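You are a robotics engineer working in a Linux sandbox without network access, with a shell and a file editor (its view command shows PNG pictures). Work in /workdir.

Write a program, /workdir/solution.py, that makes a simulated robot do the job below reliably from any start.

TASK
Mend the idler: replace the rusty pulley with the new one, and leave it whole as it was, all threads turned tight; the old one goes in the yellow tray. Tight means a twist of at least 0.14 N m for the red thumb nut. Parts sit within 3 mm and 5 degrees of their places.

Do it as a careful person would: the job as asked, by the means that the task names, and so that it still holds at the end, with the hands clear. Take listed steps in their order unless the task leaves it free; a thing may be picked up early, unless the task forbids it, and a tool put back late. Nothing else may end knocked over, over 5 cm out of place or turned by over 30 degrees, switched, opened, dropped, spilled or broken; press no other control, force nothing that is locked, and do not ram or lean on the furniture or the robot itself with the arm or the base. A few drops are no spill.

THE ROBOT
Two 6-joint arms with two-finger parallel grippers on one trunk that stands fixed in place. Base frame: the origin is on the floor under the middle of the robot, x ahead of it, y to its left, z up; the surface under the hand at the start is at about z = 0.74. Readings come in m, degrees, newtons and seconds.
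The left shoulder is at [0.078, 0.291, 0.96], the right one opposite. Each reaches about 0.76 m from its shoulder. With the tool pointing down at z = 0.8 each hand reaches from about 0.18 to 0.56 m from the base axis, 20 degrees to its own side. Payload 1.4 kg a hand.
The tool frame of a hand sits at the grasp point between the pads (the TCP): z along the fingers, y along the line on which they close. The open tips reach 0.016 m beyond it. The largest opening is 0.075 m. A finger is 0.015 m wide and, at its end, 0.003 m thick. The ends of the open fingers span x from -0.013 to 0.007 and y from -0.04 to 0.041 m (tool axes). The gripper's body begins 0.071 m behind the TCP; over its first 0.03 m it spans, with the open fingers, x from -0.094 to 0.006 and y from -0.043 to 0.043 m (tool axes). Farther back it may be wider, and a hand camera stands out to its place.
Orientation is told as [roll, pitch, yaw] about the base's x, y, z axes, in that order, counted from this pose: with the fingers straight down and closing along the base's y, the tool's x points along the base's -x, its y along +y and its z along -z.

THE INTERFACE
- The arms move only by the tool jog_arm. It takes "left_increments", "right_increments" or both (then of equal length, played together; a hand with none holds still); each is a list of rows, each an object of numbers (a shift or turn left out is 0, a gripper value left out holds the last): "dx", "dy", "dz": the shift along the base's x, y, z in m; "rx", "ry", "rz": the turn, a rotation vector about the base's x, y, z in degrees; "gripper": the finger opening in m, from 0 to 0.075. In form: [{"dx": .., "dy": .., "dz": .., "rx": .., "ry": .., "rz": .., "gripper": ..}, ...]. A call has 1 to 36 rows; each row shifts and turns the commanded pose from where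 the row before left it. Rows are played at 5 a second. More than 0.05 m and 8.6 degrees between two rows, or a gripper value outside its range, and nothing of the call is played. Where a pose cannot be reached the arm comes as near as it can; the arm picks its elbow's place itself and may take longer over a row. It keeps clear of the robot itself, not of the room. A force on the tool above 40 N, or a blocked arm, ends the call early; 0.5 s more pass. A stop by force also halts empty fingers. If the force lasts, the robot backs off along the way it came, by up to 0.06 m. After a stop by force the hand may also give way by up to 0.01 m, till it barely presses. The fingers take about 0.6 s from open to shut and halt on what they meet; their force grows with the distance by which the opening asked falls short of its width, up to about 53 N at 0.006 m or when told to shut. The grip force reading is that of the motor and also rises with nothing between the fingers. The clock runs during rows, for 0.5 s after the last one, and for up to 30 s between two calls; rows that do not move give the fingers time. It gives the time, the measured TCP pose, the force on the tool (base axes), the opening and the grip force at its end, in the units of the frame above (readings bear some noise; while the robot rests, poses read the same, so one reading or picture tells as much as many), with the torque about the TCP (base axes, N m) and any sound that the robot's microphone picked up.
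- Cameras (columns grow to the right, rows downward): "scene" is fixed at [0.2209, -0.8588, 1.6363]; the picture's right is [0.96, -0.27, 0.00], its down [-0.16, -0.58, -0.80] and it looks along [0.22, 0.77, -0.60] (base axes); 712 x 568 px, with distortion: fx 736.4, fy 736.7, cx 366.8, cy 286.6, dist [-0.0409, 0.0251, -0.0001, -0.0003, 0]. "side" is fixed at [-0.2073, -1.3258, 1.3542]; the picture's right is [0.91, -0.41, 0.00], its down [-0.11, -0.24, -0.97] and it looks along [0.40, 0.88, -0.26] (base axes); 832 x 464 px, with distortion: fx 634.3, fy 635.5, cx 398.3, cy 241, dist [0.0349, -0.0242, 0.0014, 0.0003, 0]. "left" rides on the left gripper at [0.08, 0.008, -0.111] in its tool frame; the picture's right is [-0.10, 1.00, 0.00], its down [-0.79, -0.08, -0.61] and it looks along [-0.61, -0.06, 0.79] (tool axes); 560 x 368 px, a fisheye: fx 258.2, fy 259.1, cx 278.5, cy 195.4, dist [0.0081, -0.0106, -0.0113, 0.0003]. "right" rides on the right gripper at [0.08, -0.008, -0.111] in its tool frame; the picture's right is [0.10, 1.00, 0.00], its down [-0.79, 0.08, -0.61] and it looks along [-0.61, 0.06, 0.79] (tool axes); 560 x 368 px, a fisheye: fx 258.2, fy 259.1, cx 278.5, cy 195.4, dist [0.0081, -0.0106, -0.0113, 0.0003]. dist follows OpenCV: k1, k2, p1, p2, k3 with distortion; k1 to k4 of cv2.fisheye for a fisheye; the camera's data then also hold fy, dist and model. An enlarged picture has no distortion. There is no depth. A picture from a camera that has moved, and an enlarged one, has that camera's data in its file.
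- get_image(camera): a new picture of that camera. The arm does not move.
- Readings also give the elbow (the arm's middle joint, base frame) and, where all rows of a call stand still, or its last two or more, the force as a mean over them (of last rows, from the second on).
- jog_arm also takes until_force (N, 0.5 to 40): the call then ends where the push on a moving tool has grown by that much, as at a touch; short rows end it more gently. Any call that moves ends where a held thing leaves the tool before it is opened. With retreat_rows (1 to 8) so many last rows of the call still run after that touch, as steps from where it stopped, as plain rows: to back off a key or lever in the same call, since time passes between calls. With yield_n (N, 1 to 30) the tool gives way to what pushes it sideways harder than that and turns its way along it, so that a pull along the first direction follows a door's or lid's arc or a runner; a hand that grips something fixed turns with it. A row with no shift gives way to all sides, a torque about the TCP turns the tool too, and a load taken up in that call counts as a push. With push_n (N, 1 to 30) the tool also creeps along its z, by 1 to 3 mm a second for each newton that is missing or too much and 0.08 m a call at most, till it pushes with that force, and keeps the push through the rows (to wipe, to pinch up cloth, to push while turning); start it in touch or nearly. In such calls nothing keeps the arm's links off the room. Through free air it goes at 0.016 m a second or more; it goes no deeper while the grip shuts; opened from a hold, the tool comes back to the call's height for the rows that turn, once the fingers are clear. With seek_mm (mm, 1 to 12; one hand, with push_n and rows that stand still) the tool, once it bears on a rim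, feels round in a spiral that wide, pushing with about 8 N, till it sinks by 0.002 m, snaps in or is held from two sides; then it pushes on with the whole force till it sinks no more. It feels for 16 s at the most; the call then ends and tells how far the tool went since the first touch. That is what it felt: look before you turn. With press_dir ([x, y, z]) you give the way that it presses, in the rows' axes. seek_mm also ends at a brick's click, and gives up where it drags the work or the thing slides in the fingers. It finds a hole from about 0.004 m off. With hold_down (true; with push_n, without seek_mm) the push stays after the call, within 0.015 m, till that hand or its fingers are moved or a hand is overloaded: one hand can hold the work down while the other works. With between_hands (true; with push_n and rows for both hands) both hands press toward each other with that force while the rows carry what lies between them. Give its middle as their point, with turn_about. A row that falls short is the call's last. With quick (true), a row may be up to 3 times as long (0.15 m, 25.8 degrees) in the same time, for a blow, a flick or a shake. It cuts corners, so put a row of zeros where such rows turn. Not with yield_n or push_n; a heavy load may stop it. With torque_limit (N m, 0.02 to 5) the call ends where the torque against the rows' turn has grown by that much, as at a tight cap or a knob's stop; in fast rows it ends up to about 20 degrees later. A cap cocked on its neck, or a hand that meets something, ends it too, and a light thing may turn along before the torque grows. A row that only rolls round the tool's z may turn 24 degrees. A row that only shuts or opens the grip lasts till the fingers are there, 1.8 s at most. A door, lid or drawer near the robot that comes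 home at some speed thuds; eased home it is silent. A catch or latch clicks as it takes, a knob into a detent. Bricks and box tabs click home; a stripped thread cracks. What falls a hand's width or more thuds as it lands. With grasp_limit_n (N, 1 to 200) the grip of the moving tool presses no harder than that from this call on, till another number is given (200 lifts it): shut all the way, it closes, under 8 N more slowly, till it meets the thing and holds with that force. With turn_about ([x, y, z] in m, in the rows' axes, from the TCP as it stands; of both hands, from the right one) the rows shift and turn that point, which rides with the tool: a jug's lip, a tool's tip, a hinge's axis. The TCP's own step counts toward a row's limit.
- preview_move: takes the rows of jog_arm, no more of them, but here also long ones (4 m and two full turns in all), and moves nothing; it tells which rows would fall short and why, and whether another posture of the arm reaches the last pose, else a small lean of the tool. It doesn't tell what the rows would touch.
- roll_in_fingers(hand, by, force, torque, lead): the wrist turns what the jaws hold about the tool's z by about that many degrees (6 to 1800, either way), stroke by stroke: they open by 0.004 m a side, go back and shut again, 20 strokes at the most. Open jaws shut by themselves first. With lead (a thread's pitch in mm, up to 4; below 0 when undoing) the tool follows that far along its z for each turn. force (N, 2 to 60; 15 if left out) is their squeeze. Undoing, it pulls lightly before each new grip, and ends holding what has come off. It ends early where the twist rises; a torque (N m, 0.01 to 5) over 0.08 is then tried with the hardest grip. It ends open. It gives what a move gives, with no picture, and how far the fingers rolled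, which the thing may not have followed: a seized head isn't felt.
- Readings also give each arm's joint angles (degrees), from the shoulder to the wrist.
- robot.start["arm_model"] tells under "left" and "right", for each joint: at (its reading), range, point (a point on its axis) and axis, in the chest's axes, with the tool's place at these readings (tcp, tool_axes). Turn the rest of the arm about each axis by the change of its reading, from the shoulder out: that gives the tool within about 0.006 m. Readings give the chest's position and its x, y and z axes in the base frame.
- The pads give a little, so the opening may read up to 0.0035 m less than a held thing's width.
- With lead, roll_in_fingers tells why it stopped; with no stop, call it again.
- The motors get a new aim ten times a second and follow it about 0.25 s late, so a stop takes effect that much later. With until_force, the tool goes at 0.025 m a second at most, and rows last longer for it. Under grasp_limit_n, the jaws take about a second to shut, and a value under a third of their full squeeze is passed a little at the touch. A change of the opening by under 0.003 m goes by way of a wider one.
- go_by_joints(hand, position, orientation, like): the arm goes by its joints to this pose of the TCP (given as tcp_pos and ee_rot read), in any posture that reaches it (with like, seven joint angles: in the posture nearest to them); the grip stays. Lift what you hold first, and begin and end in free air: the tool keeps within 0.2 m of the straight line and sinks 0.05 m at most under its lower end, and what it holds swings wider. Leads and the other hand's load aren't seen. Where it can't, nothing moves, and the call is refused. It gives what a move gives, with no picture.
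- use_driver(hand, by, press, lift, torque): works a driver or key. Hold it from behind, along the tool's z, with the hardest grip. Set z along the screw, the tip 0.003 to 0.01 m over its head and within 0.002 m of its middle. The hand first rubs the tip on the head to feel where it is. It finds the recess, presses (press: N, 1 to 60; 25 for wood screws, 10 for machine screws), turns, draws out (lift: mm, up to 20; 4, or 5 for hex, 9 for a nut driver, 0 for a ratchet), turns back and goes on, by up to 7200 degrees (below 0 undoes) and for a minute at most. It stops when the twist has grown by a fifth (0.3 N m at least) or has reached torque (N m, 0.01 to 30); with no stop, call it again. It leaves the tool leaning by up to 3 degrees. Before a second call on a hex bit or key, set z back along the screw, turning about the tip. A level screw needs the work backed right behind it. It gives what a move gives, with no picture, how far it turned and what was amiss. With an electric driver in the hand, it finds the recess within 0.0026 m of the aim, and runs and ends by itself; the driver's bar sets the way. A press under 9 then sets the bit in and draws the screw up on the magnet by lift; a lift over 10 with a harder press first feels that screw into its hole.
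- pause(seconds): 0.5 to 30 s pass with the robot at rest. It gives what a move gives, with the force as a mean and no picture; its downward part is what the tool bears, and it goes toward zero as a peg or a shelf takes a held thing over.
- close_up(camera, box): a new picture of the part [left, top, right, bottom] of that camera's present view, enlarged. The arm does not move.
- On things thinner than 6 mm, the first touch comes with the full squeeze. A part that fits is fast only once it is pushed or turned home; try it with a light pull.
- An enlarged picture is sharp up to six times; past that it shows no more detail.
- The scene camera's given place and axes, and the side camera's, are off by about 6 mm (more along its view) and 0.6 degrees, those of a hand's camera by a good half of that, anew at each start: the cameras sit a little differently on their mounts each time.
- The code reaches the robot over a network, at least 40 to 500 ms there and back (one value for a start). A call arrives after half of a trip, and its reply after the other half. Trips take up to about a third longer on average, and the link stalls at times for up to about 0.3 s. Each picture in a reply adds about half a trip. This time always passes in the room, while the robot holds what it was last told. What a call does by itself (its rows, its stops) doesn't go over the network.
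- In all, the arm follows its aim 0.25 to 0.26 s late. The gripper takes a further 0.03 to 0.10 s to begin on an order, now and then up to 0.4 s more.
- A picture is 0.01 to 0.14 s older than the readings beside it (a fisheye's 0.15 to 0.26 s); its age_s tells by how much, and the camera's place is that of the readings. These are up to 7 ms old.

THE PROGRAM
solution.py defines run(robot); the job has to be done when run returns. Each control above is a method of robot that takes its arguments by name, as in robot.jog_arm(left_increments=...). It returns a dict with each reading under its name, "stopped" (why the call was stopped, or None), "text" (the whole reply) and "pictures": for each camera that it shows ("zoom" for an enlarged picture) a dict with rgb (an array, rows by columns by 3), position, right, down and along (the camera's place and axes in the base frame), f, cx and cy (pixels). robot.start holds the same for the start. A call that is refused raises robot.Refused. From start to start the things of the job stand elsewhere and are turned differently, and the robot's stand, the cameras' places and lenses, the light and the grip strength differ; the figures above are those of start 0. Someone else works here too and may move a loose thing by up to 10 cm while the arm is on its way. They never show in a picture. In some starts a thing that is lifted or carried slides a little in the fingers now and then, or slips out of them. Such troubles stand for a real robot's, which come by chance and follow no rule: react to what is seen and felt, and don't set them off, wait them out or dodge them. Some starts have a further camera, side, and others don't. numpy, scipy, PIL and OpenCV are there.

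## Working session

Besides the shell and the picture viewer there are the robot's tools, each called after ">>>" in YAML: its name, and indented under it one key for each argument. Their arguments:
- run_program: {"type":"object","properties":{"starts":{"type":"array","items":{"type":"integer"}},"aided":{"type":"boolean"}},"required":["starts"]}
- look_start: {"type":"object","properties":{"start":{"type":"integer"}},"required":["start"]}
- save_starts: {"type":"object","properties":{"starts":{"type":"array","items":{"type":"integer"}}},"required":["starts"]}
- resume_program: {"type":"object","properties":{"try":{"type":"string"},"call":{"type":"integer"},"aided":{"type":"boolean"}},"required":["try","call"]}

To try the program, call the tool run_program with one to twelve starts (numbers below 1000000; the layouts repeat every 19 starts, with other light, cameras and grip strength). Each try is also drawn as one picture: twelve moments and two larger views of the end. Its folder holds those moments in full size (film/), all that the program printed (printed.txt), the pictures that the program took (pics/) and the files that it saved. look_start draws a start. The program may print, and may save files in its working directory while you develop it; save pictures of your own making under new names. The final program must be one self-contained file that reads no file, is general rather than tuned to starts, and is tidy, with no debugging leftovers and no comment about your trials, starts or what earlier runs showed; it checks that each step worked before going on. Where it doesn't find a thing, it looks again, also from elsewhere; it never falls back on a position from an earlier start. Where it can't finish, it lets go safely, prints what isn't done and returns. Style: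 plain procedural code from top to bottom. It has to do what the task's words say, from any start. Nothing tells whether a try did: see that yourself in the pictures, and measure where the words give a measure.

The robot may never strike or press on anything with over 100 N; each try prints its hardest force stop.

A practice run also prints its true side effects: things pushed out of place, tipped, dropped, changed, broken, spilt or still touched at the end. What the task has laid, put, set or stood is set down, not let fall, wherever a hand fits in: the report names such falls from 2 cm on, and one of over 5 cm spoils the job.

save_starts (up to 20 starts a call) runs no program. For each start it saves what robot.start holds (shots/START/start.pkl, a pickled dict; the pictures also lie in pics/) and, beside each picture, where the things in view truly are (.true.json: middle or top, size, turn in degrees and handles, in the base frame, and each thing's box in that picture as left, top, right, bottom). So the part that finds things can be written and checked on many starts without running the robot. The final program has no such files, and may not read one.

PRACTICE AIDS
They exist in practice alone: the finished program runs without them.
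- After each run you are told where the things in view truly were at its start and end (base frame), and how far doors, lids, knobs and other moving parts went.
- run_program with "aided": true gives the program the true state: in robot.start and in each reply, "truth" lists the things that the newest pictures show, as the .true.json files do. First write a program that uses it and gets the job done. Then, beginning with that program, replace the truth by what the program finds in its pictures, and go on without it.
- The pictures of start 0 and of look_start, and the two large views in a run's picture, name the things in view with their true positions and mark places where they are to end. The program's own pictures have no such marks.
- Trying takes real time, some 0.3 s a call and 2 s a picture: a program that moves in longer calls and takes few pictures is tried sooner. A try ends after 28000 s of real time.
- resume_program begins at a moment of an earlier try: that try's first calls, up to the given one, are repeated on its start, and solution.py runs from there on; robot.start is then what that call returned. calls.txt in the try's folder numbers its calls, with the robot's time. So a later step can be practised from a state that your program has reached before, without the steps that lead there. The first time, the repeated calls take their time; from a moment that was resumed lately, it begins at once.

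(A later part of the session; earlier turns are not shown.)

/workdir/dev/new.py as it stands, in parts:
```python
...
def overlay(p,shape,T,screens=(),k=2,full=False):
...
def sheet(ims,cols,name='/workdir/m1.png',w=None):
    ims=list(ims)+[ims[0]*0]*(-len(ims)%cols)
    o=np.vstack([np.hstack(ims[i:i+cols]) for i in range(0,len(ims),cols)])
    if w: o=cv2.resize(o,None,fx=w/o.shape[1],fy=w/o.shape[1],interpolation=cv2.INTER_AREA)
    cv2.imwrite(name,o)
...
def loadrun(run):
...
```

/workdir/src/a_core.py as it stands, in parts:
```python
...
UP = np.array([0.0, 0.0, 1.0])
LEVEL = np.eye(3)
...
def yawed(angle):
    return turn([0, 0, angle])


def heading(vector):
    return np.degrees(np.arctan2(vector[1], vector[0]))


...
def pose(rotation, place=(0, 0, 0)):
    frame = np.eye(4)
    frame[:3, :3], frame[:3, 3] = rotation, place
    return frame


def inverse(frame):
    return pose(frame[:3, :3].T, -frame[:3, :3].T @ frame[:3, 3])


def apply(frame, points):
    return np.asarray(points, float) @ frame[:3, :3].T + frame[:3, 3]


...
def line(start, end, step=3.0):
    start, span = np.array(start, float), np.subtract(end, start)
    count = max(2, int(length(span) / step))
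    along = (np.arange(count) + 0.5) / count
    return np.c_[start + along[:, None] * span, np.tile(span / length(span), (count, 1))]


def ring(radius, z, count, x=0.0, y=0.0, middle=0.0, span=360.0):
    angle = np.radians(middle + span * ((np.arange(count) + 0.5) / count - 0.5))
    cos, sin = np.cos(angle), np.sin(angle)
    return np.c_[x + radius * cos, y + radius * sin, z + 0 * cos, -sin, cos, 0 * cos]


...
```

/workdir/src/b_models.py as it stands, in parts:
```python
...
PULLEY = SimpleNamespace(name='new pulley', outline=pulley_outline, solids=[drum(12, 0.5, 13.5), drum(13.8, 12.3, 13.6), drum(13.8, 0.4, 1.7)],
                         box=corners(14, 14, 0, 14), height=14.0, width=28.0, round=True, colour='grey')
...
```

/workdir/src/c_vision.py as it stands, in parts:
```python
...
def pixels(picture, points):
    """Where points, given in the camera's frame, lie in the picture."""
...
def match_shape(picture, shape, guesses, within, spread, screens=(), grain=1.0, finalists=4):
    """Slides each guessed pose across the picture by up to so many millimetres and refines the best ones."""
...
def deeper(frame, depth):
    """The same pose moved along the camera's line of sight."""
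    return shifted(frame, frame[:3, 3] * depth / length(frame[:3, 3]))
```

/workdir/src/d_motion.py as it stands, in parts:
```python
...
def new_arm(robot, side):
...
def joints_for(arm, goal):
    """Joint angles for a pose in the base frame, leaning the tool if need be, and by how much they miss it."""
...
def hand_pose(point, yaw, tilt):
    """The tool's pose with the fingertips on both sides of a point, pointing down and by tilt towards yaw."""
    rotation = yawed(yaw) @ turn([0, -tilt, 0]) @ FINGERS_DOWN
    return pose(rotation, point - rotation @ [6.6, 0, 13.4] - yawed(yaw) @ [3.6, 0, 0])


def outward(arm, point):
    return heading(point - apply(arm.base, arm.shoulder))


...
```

View /workdir/m1.png

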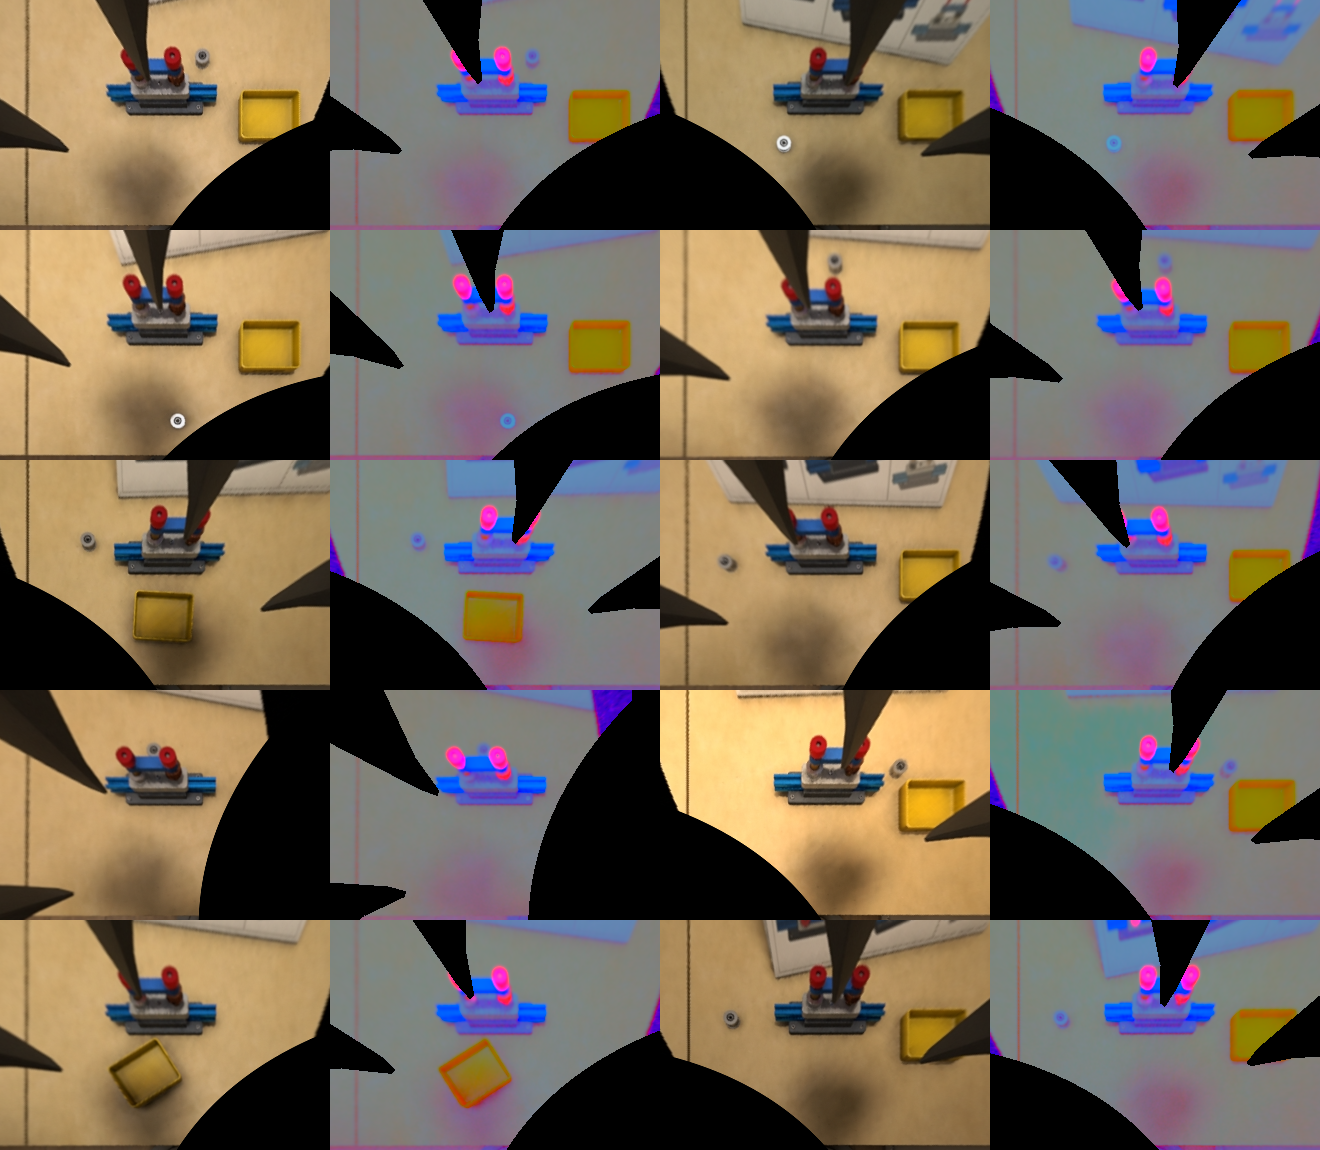

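```bash
cd /workdir; for d in runs/013_*; do echo $d $(stat -c %y $d/p001.png | cut -c12-19) $(stat -c %y $d/log.pkl | cut -c12-19) $(tail -1 $d/calls.txt | cut -c1-60); done; cat > dev/h3.py <<'EOF'
exec(open('/workdir/dev/new.py').read())
ims=[]
for s in (20,21,27,28,30,32,33,34,35,36):
    L,P=loadrun('/workdir/runs/013_start%d'%s)
    for e in [e for e in L if e['kind']=='pulley'][:1]:
        p=P[e['id']];g=inverse(e['cam'])@pose(LEVEL,e['c']-7*UP)
        T,q=match_shape(p,PULLEY,[deeper(g,d) for d in (0,-8,8)],12,[6,6,6,1,1,1e-3],e['screens'],0.8)
        print(s,round(q,2),(e['cam']@T)[:3,3]-e['c']+7*UP,round(T[2,3]))
        ims.append(overlay(p,PULLEY,T,e['screens']))
sheet(ims,5,w=1600)
EOF
python3 dev/h3.py
```

```text
runs/013_start20 18:16:03 18:16:46 26 33.3 s jog_arm
runs/013_start21 18:17:03 18:17:34 26 36.3 s jog_arm
runs/013_start27 18:15:54 18:16:33 26 37.4 s jog_arm
runs/013_start28 18:16:58 18:17:29 26 35.0 s jog_arm
runs/013_start30 18:16:04 18:16:50 26 41.5 s jog_arm
runs/013_start32 18:16:01 18:16:43 26 35.0 s jog_arm
runs/013_start33 18:17:37 18:18:06 26 38.4 s jog_arm
runs/013_start34 18:17:30 18:17:59 26 40.3 s jog_arm
runs/013_start35 18:16:58 18:17:32 26 38.7 s jog_arm
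runs/013_start36 18:17:00 18:17:36 26 38.9 s jog_arm
20 0.87 [  4.3  -14.22 -10.63] 371
21 0.29 [-6.86  9.73  4.11] 274
27 0.79 [-0.17 11.1  -6.71] 259
28 0.82 [ 4.97 -2.56  0.08] 409
30 0.9 [ 1.14  3.58 -0.63] 297
32 0.94 [-4.54  9.58 -2.29] 462
33 0.62 [-6.25 -8.09 -3.35] 339
34 0.87 [ 0.74 -8.47 -2.78] 450
35 0.0 [-0. -0. -0.] 449
36 0.88 [-3.59 -3.34 -2.33] 280
```

View /workdir/m1.png

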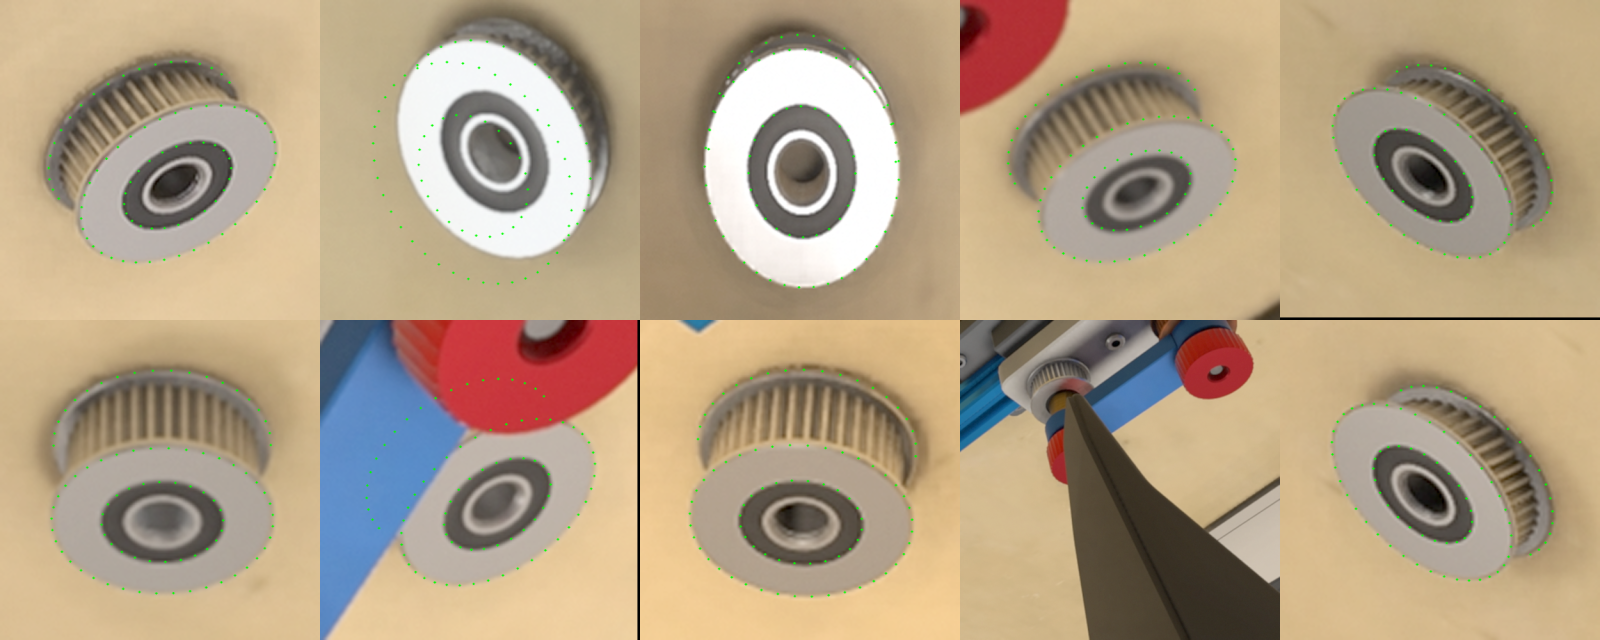

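```bash
cd /workdir; cat > dev/h4.py <<'EOF'
exec(open('/workdir/dev/new.py').read())
ims=[]
def chroma(rgb):
    l=np.log(cv2.GaussianBlur(rgb.astype('f4'),(0,0),0.7)+6)
    return np.dstack([l[...,0]-l[...,1],l[...,2]-l[...,1],l[...,1]])
for s in (20,21,27,28,30,32,33,34,35,36):
    L,P=loadrun('/workdir/runs/013_start%d'%s)
    a=[e for e in L if e['kind']=='arm'][0]['arm']
    zs=[e['p']['id'] for e in L if e['kind']=='close_up']
    j,tool=a['views'][0];I=inverse(tool@a['mount']);p=P[zs[1]];c=chroma(p['rgb']);eye=inverse(I)[:3,3]
    m=np.median(c.reshape(-1,3),0)
    def at(pts):
        u=pixels(p,apply(I,pts)).round().astype(int);return (np.median(c[u[:,1],u[:,0]],0)-m).round(2)
    f=lambda x,z:np.vstack([ring(12.5,zz,20,x,middle=heading(eye-[x,0,0]),span=150)[:,:3] for zz in z])
    print(s,m,'rust',at(f(30,(62,65,68))),'other',at(f(-30,(62,65,68))),'good',at(f(-30,(49,52))),'bridge',at(line([-12,0,82],[12,0,82])[:,:3]),'nut',at(ring(8,97,20,30)[:,:3]))
    ims.append(cv2.resize(p['rgb'][...,::-1],(400,400)))
sheet(ims[:8],4)
EOF
python3 dev/h4.py
```

```text
20 [ 0.18 -0.32  4.93] rust [ 0.55 -0.27 -1.75] other [-0.04  0.26 -1.08] good [-0.01  0.22 -1.1 ] bridge [-0.76  0.87 -0.73] nut [ 1.67  0.47 -1.96]
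21 [ 0.15 -0.34  4.63] rust [ 0.52 -0.1  -1.63] other [ 0.16  0.26 -0.71] good [-0.09  0.25 -0.92] bridge [-0.8   0.87 -0.94] nut [ 1.75  0.41 -2.23]
27 [ 0.19 -0.34  4.97] rust [ 0.57 -0.27 -1.8 ] other [ 0.02  0.3  -1.1 ] good [-0.04  0.31 -1.08] bridge [-0.68  0.84 -0.98] nut [ 1.75  0.44 -2.2 ]
28 [ 0.19 -0.36  4.73] rust [ 0.58 -0.25 -1.81] other [-0.03  0.42 -0.95] good [-0.06  0.23 -1.13] bridge [-0.76  0.88 -0.73] nut [ 1.73  0.47 -2.06]
30 [ 0.18 -0.39  4.77] rust [ 0.46 -0.09 -1.55] other [ 0.15  0.29 -0.78] good [-0.1   0.3  -0.87] bridge [-0.73  0.89 -1.02] nut [ 1.75  0.42 -2.26]
32 [ 0.2  -0.36  4.85] rust [ 0.53 -0.26 -1.7 ] other [-0.09  0.29 -0.96] good [-0.11  0.28 -1.07] bridge [-0.63  0.82 -0.96] nut [ 1.8   0.45 -2.26]
33 [ 0.21 -0.37  4.99] rust [ 0.55 -0.29 -1.84] other [-0.11  0.29 -0.69] good [-0.09  0.25 -1.11] bridge [-0.85  0.9  -0.66] nut [ 1.63  0.45 -1.95]
34 [ 0.24 -0.46  5.01] rust [ 0.44 -0.13 -1.59] other [ 0.04  0.29 -0.69] good [-0.09  0.26 -0.88] bridge [-0.77  0.89 -0.67] nut [ 1.61  0.43 -1.94]
35 [ 0.19 -0.37  4.86] rust [ 0.58 -0.25 -1.92] other [-0.12  0.31 -1.07] good [-0.11  0.32 -1.29] bridge [-0.65  0.84 -1.07] nut [ 1.78  0.4  -2.57]
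36 [ 0.21 -0.39  4.72] rust [ 0.5  -0.11 -1.6 ] other [ 0.2   0.29 -0.68] good [-0.09  0.31 -0.91] bridge [-0.81  0.89 -0.62] nut [ 1.67  0.44 -1.96]
```

View /workdir/m1.png

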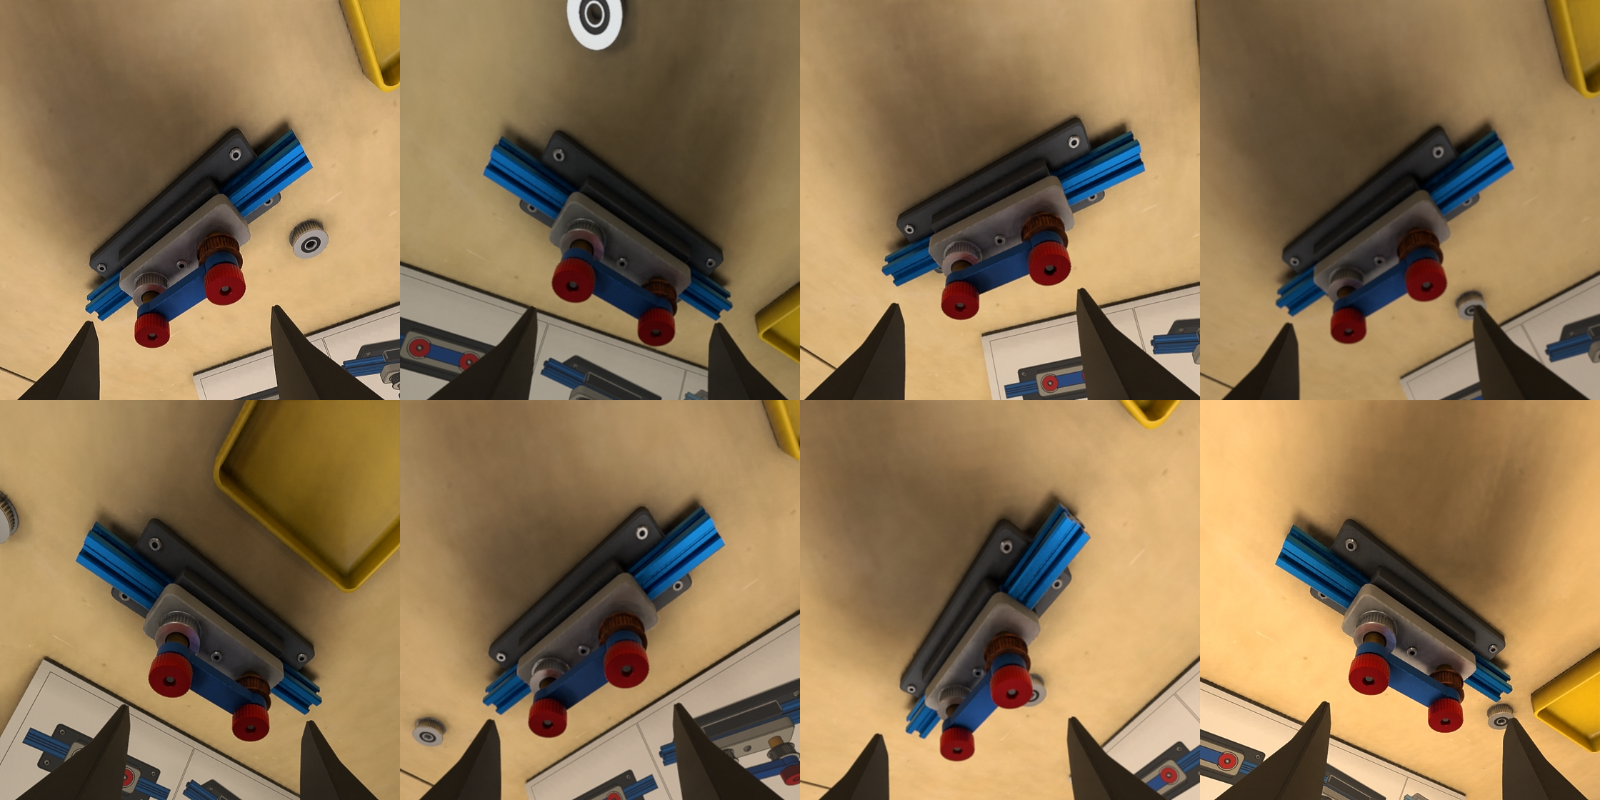

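```bash
cd /workdir; ls shots | tr '\n' ' '; cat >> dev/new.py <<'EOF'
def truths(t):
    """true idler frame in base, and list of (name, centre in idler frame, entry)"""
    b=[e for e in t if e['name']=='idler bridge'][0];r=[e for e in t if e['name']=='rusty pulley'][0]
    yaw=b['yaw']+180*(yawed(b['yaw'])[:2,0]@np.subtract(r['centre'],b['centre'])[:2]<0)
    return pose(yawed(yaw),[b['centre'][0]*1000,b['centre'][1]*1000,740])
def shot(n):
    import json
    s=pickle.load(open('/workdir/shots/%d/start.pkl'%n,'rb'));t=[]
    for f in glob.glob('/workdir/shots/%d/**/*.true.json'%n,recursive=True):
        j=json.load(open(f));t+=j if isinstance(j,list) else j.get('things',j)
    return s,t
EOF
cat > dev/h5.py <<'EOF'
exec(open('/workdir/dev/new.py').read())
for n in range(19):
    s,t=shot(n);I=truths(t);out='%2d %s'%(n,I[:2,3].round())
    pu=[e for e in t if e['name']=='pulley' and e['centre'][2]<.76];tr=[e for e in t if e['name']=='yellow tray']
    for side in ('left','right'):
        a=new_arm(SimpleNamespace(start=s),side);a.base=inverse(I)
        miss=lambda T:joints_for(a,inverse(a.base)@T)[1]
        br=min((round(max(miss(hand_pose(np.array([0,0,z]),y,tl)) for z in (78,112)),1),abs(tl-22),tl,y) for y in (0,180) for tl in (10,22,30,38,46))
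        def span(x,tl):
            o=outward(a,[x,0,0]);ok=[d for d in range(-90,91,10) if miss(hand_pose(np.array([x,0,100]),o+d,tl))<.3]
            return (max(ok)-min(ok)) if ok else -1
        def mt(e,z):
            if not e: return '?'
            c=apply(a.base,np.array(e[0]['centre'])*1000);ok=[tl for tl in (10,22,30,38,46) if max(miss(hand_pose(c*[1,1,0]+zz*UP,outward(a,c),tl)) for zz in z)<.3];return ok[0] if ok else '-'
        out+=' | %s br %s sp %s pul %s tray %s'%(side[0],(br[0],br[2],br[3]),[[span(x,tl) for tl in (22,32)] for x in (30,-30)],mt(pu,(4,50)),mt(tr,(8,50)))
    print(out.replace('np.float64',''))
EOF
python3 dev/h5.py
```

```text
0 1 10 11 12 13 14 15 16 17 18 2 3 4 5 6 7 8 9 Traceback (most recent call last):
  File "/workdir/dev/h5.py", line 15, in <module>
    out+=' | %s br %s sp %s pul %s tray %s'%(side[0],(br[0],br[2],br[3]),[[span(x,tl) for tl in (22,32)] for x in (30,-30)],mt(pu,(4,50)),mt(tr,(8,50)))
                                                                                                                                          ~~^^^^^^^^^^^
  File "/workdir/dev/h5.py", line 14, in mt
    c=apply(a.base,np.array(e[0]['centre'])*1000);ok=[tl for tl in (10,22,30,38,46) if max(miss(hand_pose(c*[1,1,0]+zz*UP,outward(a,c),tl)) for zz in z)<.3];return ok[0] if ok else '-'
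                            ~~~~^^^^^^^^^^
KeyError: 'centre'
```

```bash
cd /workdir; sed -i "s/t+=j if isinstance(j,list) else j.get('things',j)/t+=[e for e in (j if isinstance(j,list) else j.get('things',j)) if 'centre' in e]/" dev/new.py; python3 dev/h5.py
```

```text
 0 [478.  50.] | l br ((0.0), 22, 180) sp [[180, 180], [180, 160]] pul 10 tray 10 | r br ((0.0), 22, 0) sp [[40, 100], [140, 140]] pul 10 tray 46
 1 [478.  50.] | l br ((0.0), 22, 180) sp [[180, 180], [180, 160]] pul 22 tray 10 | r br ((0.0), 22, 0) sp [[40, 100], [140, 150]] pul 38 tray 46
 2 [478. -50.] | l br ((0.0), 22, 180) sp [[140, 140], [40, 100]] pul 22 tray 10 | r br ((0.0), 22, 0) sp [[180, 160], [180, 180]] pul 10 tray 30
 3 [478.  50.] | l br ((0.0), 22, 180) sp [[180, 180], [180, 160]] pul 10 tray 10 | r br ((0.0), 22, 0) sp [[40, 100], [140, 160]] pul 10 tray 46
 4 [ 478. -100.] | l br ((0.0), 38, 180) sp [[60, 120], [-1, 60]] pul 46 tray 10 | r br ((0.0), 22, 0) sp [[180, 180], [180, 180]] pul 10 tray 22
 5 [478. -50.] | l br ((0.0), 22, 180) sp [[140, 160], [40, 100]] pul 30 tray 10 | r br ((0.0), 22, 0) sp [[180, 160], [180, 180]] pul 10 tray 30
 6 [478.  50.] | l br ((0.0), 22, 180) sp [[180, 180], [180, 160]] pul 10 tray 10 | r br ((0.0), 22, 0) sp [[40, 100], [140, 150]] pul 10 tray 46
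 7 [478. 100.] | l br ((0.0), 22, 180) sp [[180, 180], [180, 180]] pul 10 tray 10 | r br ((0.0), 38, 0) sp [[-1, 60], [60, 120]] pul 10 tray -
 8 [528. 100.] | l br ((0.0), 22, 180) sp [[180, 180], [140, 160]] pul 10 tray 10 | r br ((0.0), 46, 0) sp [[-1, -1], [-1, 60]] pul 10 tray -
 9 [478.  50.] | l br ((0.0), 22, 180) sp [[180, 180], [180, 160]] pul 30 tray 10 | r br ((0.0), 22, 0) sp [[40, 100], [140, 160]] pul 46 tray 46
10 [478.   0.] | l br ((0.0), 22, 180) sp [[180, 180], [140, 140]] pul 10 tray 10 | r br ((0.0), 22, 0) sp [[140, 140], [180, 180]] pul 10 tray 38
11 [478. -50.] | l br ((0.0), 22, 180) sp [[140, 160], [40, 100]] pul 46 tray 10 | r br ((0.0), 22, 0) sp [[180, 160], [180, 180]] pul 10 tray 10
12 [478. -50.] | l br ((0.0), 22, 180) sp [[140, 140], [40, 100]] pul 10 tray 10 | r br ((0.0), 22, 0) sp [[180, 160], [180, 180]] pul 10 tray 30
13 [478.   0.] | l br ((0.0), 22, 180) sp [[180, 180], [140, 140]] pul 38 tray 10 | r br ((0.0), 22, 0) sp [[140, 140], [180, 180]] pul 10 tray 38
14 [409. 267.] | l br ((0.0), 22, 180) sp [[180, 180], [180, 180]] pul 10 tray 10 | r br ((33.8), 38, 0) sp [[-1, -1], [-1, -1]] pul - tray -
15 [478. -50.] | l br ((0.0), 22, 180) sp [[140, 160], [40, 100]] pul 10 tray 10 | r br ((0.0), 22, 0) sp [[180, 160], [180, 180]] pul 30 tray 30
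16 [478.  50.] | l br ((0.0), 22, 180) sp [[180, 180], [180, 160]] pul 30 tray 10 | r br ((0.0), 22, 0) sp [[40, 100], [140, 150]] pul 30 tray 10
17 [ 478. -100.] | l br ((0.0), 38, 180) sp [[60, 120], [-1, 60]] pul - tray 10 | r br ((0.0), 22, 0) sp [[180, 180], [180, 180]] pul 10 tray 22
18 [ 478. -100.] | l br ((0.0), 38, 180) sp [[60, 120], [-1, 60]] pul 46 tray 10 | r br ((0.0), 22, 0) sp [[180, 180], [180, 180]] pul 10 tray 22
```

```bash
cd /workdir; grep -h "lag\|^left\|^right" runs/013_*/printed.txt; grep -h "down\|up \|free" runs/009_start7/printed.txt | cut -c1-150; python3 - <<'EOF'
exec(open('/workdir/dev/new.py').read())
L,P=loadrun('/workdir/runs/013_start20')
e=[e for e in L if e['kind']=='jog_arm'][-1];print(e['r']['text'][:900]);print(e['r'].keys())
EOF
```

```text
left True 4 [ 0.4 -0.1  0.5 -1.4  2.1  0.5] [482.2  53.5 740.8]
lag [-1.93  0.38 -2.23]
right True 4 [ 0.4 -0.3  1.1  2.2  2.5 -0.6] [465.1 -55.1 740.6]
lag [-0.32  0.41 -1.42]
left True 4 [ 0.1 -0.1  1.1  1.8  0.5 -0.1] [516.1  99.4 740.9]
lag [ 0.07  1.69 -0.63]
left True 4 [-0.1  0.1 -0.2 -0.7  1.3 -3.7] [483.4  54.4 740.8]
lag [-0.55  0.54 -1.45]
right True 4 [0.4 0.1 0.6 0.6 1.4 3.5] [473.2 -49.3 740.5]
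lag [-0.1   0.12 -2.1 ]
left True 4 [-0.1  0.4  0.4  3.1 -0.4 -0.8] [464.7  -2.1 740.8]
lag [-1.2  -0.59 -2.2 ]
left True 4 [ 0.6 -0.7  0.5 -2.8  2.2  2.8] [418.  268.5 740.4]
lag [-1.33  0.19 -1.83]
right True 4 [-0.2 -0.5  0.8 -2.5 -0.7 -1.1] [485.  -51.2 740.9]
lag [ 0.8   2.22 -0.3 ]
left True 4 [-0.2 -0.1  1.3  3.  -0.7 -1.4] [461.4  50.4 740.4]
lag [-0.07  2.07 -1.17]
right True 4 [ 0.5 -0.5  1.2 -1.   2.9  0.2] [ 478.2 -104.7  740.7]
lag [-0.42  0.02 -2.22]
free c91 t172 lag [-0.6 -0.7  4.8] [-0.5 -0.3 -0.2] F [-2.5  1.2  0.1] T [-0.06  0.02 -0.05] w 22.6 54.6
up c92 t174 lag [-0.9  0.2  0.9] [-0.3  0.  -0.1] F [ 0.1  0.6 -0.8] T [-0.07  0.02  0.  ] w 22.6 54.8
down 3 c102 t184 lag [-0.1  0.5  5. ] [-0.2  0.1  0.1] F [ 0.2 -0.6  1.3] T [0.   0.02 0.01] w 22.6 55.2
down 6 c103 t185 lag [-0.4  0.9  4.9] [-0.1  0.1  0.1] F [0.2 0.  0. ] T [0.06 0.01 0.02] w 22.6 54.8
down 8 c104 t186 lag [-0.1  1.2  5. ] [-0.1  0.1  0.2] F [ 0.3 -0.5  2. ] T [-0.02 -0.02  0.01] w 22.6 54.7
down 10 c105 t187 lag [-0.2  1.1  6.6] [-0.1  0.1  0.1] F [ 1.2 -0.3  5.3] T [-0.01  0.    0.02] w 22.6 54.8
down 12 c106 t188 lag [-0.4  1.4  8.3] [-0.1 -0.   0.1] F [ 3.7 -1.9  9.3] T [0.08 0.25 0.02] w 22.6 55.1
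time_s: 33.3
left_tcp_pos: [0.456, 0.055, 0.9039]
left_ee_rot: [-1.7, -20.7, -30.5]
left_ft_force: [1.8, -1.3, -0.9]
left_wrist_torque: [0.02, -0.03, 0.02]
left_grip_width: 0.0749
left_gripper_force: 0.0
left_joint angles: [31.2, 35.0, 0.0, 76.1, 48.2, 88.5, 0.6]
left_elbow: [0.2074, 0.2111, 1.1779]
right_tcp_pos: [0.2501, -0.4006, 1.0002]
right_ee_rot: [-0.2, 0.0, 0.1]
right_ft_force: [0.3, -0.4, -0.2]
right_wrist_torque: [-0.02, 0.0, 0.03]
right_grip_width: 0.0752
right_gripper_force: 0.1
right_joint angles: [-23.1, -3.7, 0.0, 103.6, 80.1, 90.2, -23.1]
right_elbow: [0.0617, -0.3002, 1.2246]
left joints allow a turn about the tool's z of: [120.0, -120.0]
chest position: [-0.0002, -0.0001, 0.96]
chest axes: [[1.0, 0.0, 0.0], [0.0, 1.0, 0.0], [0.0, 0.0, 1.0]]
dict_keys(['stopped', 'text', 'time_s', 'left_tcp_pos', 'left_ee_rot', 'left_ft_force', 'left_wrist_torque', 'left_grip_width', 'left_gripper_force', 'left_joint angles', 'left_elbow', 'right_tcp_pos', 'right_ee_rot', 'right_ft_force', 'right_wrist_torque', 'right_grip_width', 'right_gripper_force', 'right_joint angles', 'right_elbow', "left joints allow a turn about the tool's z of", 'chest position', 'chest axes', 'truth'])
```

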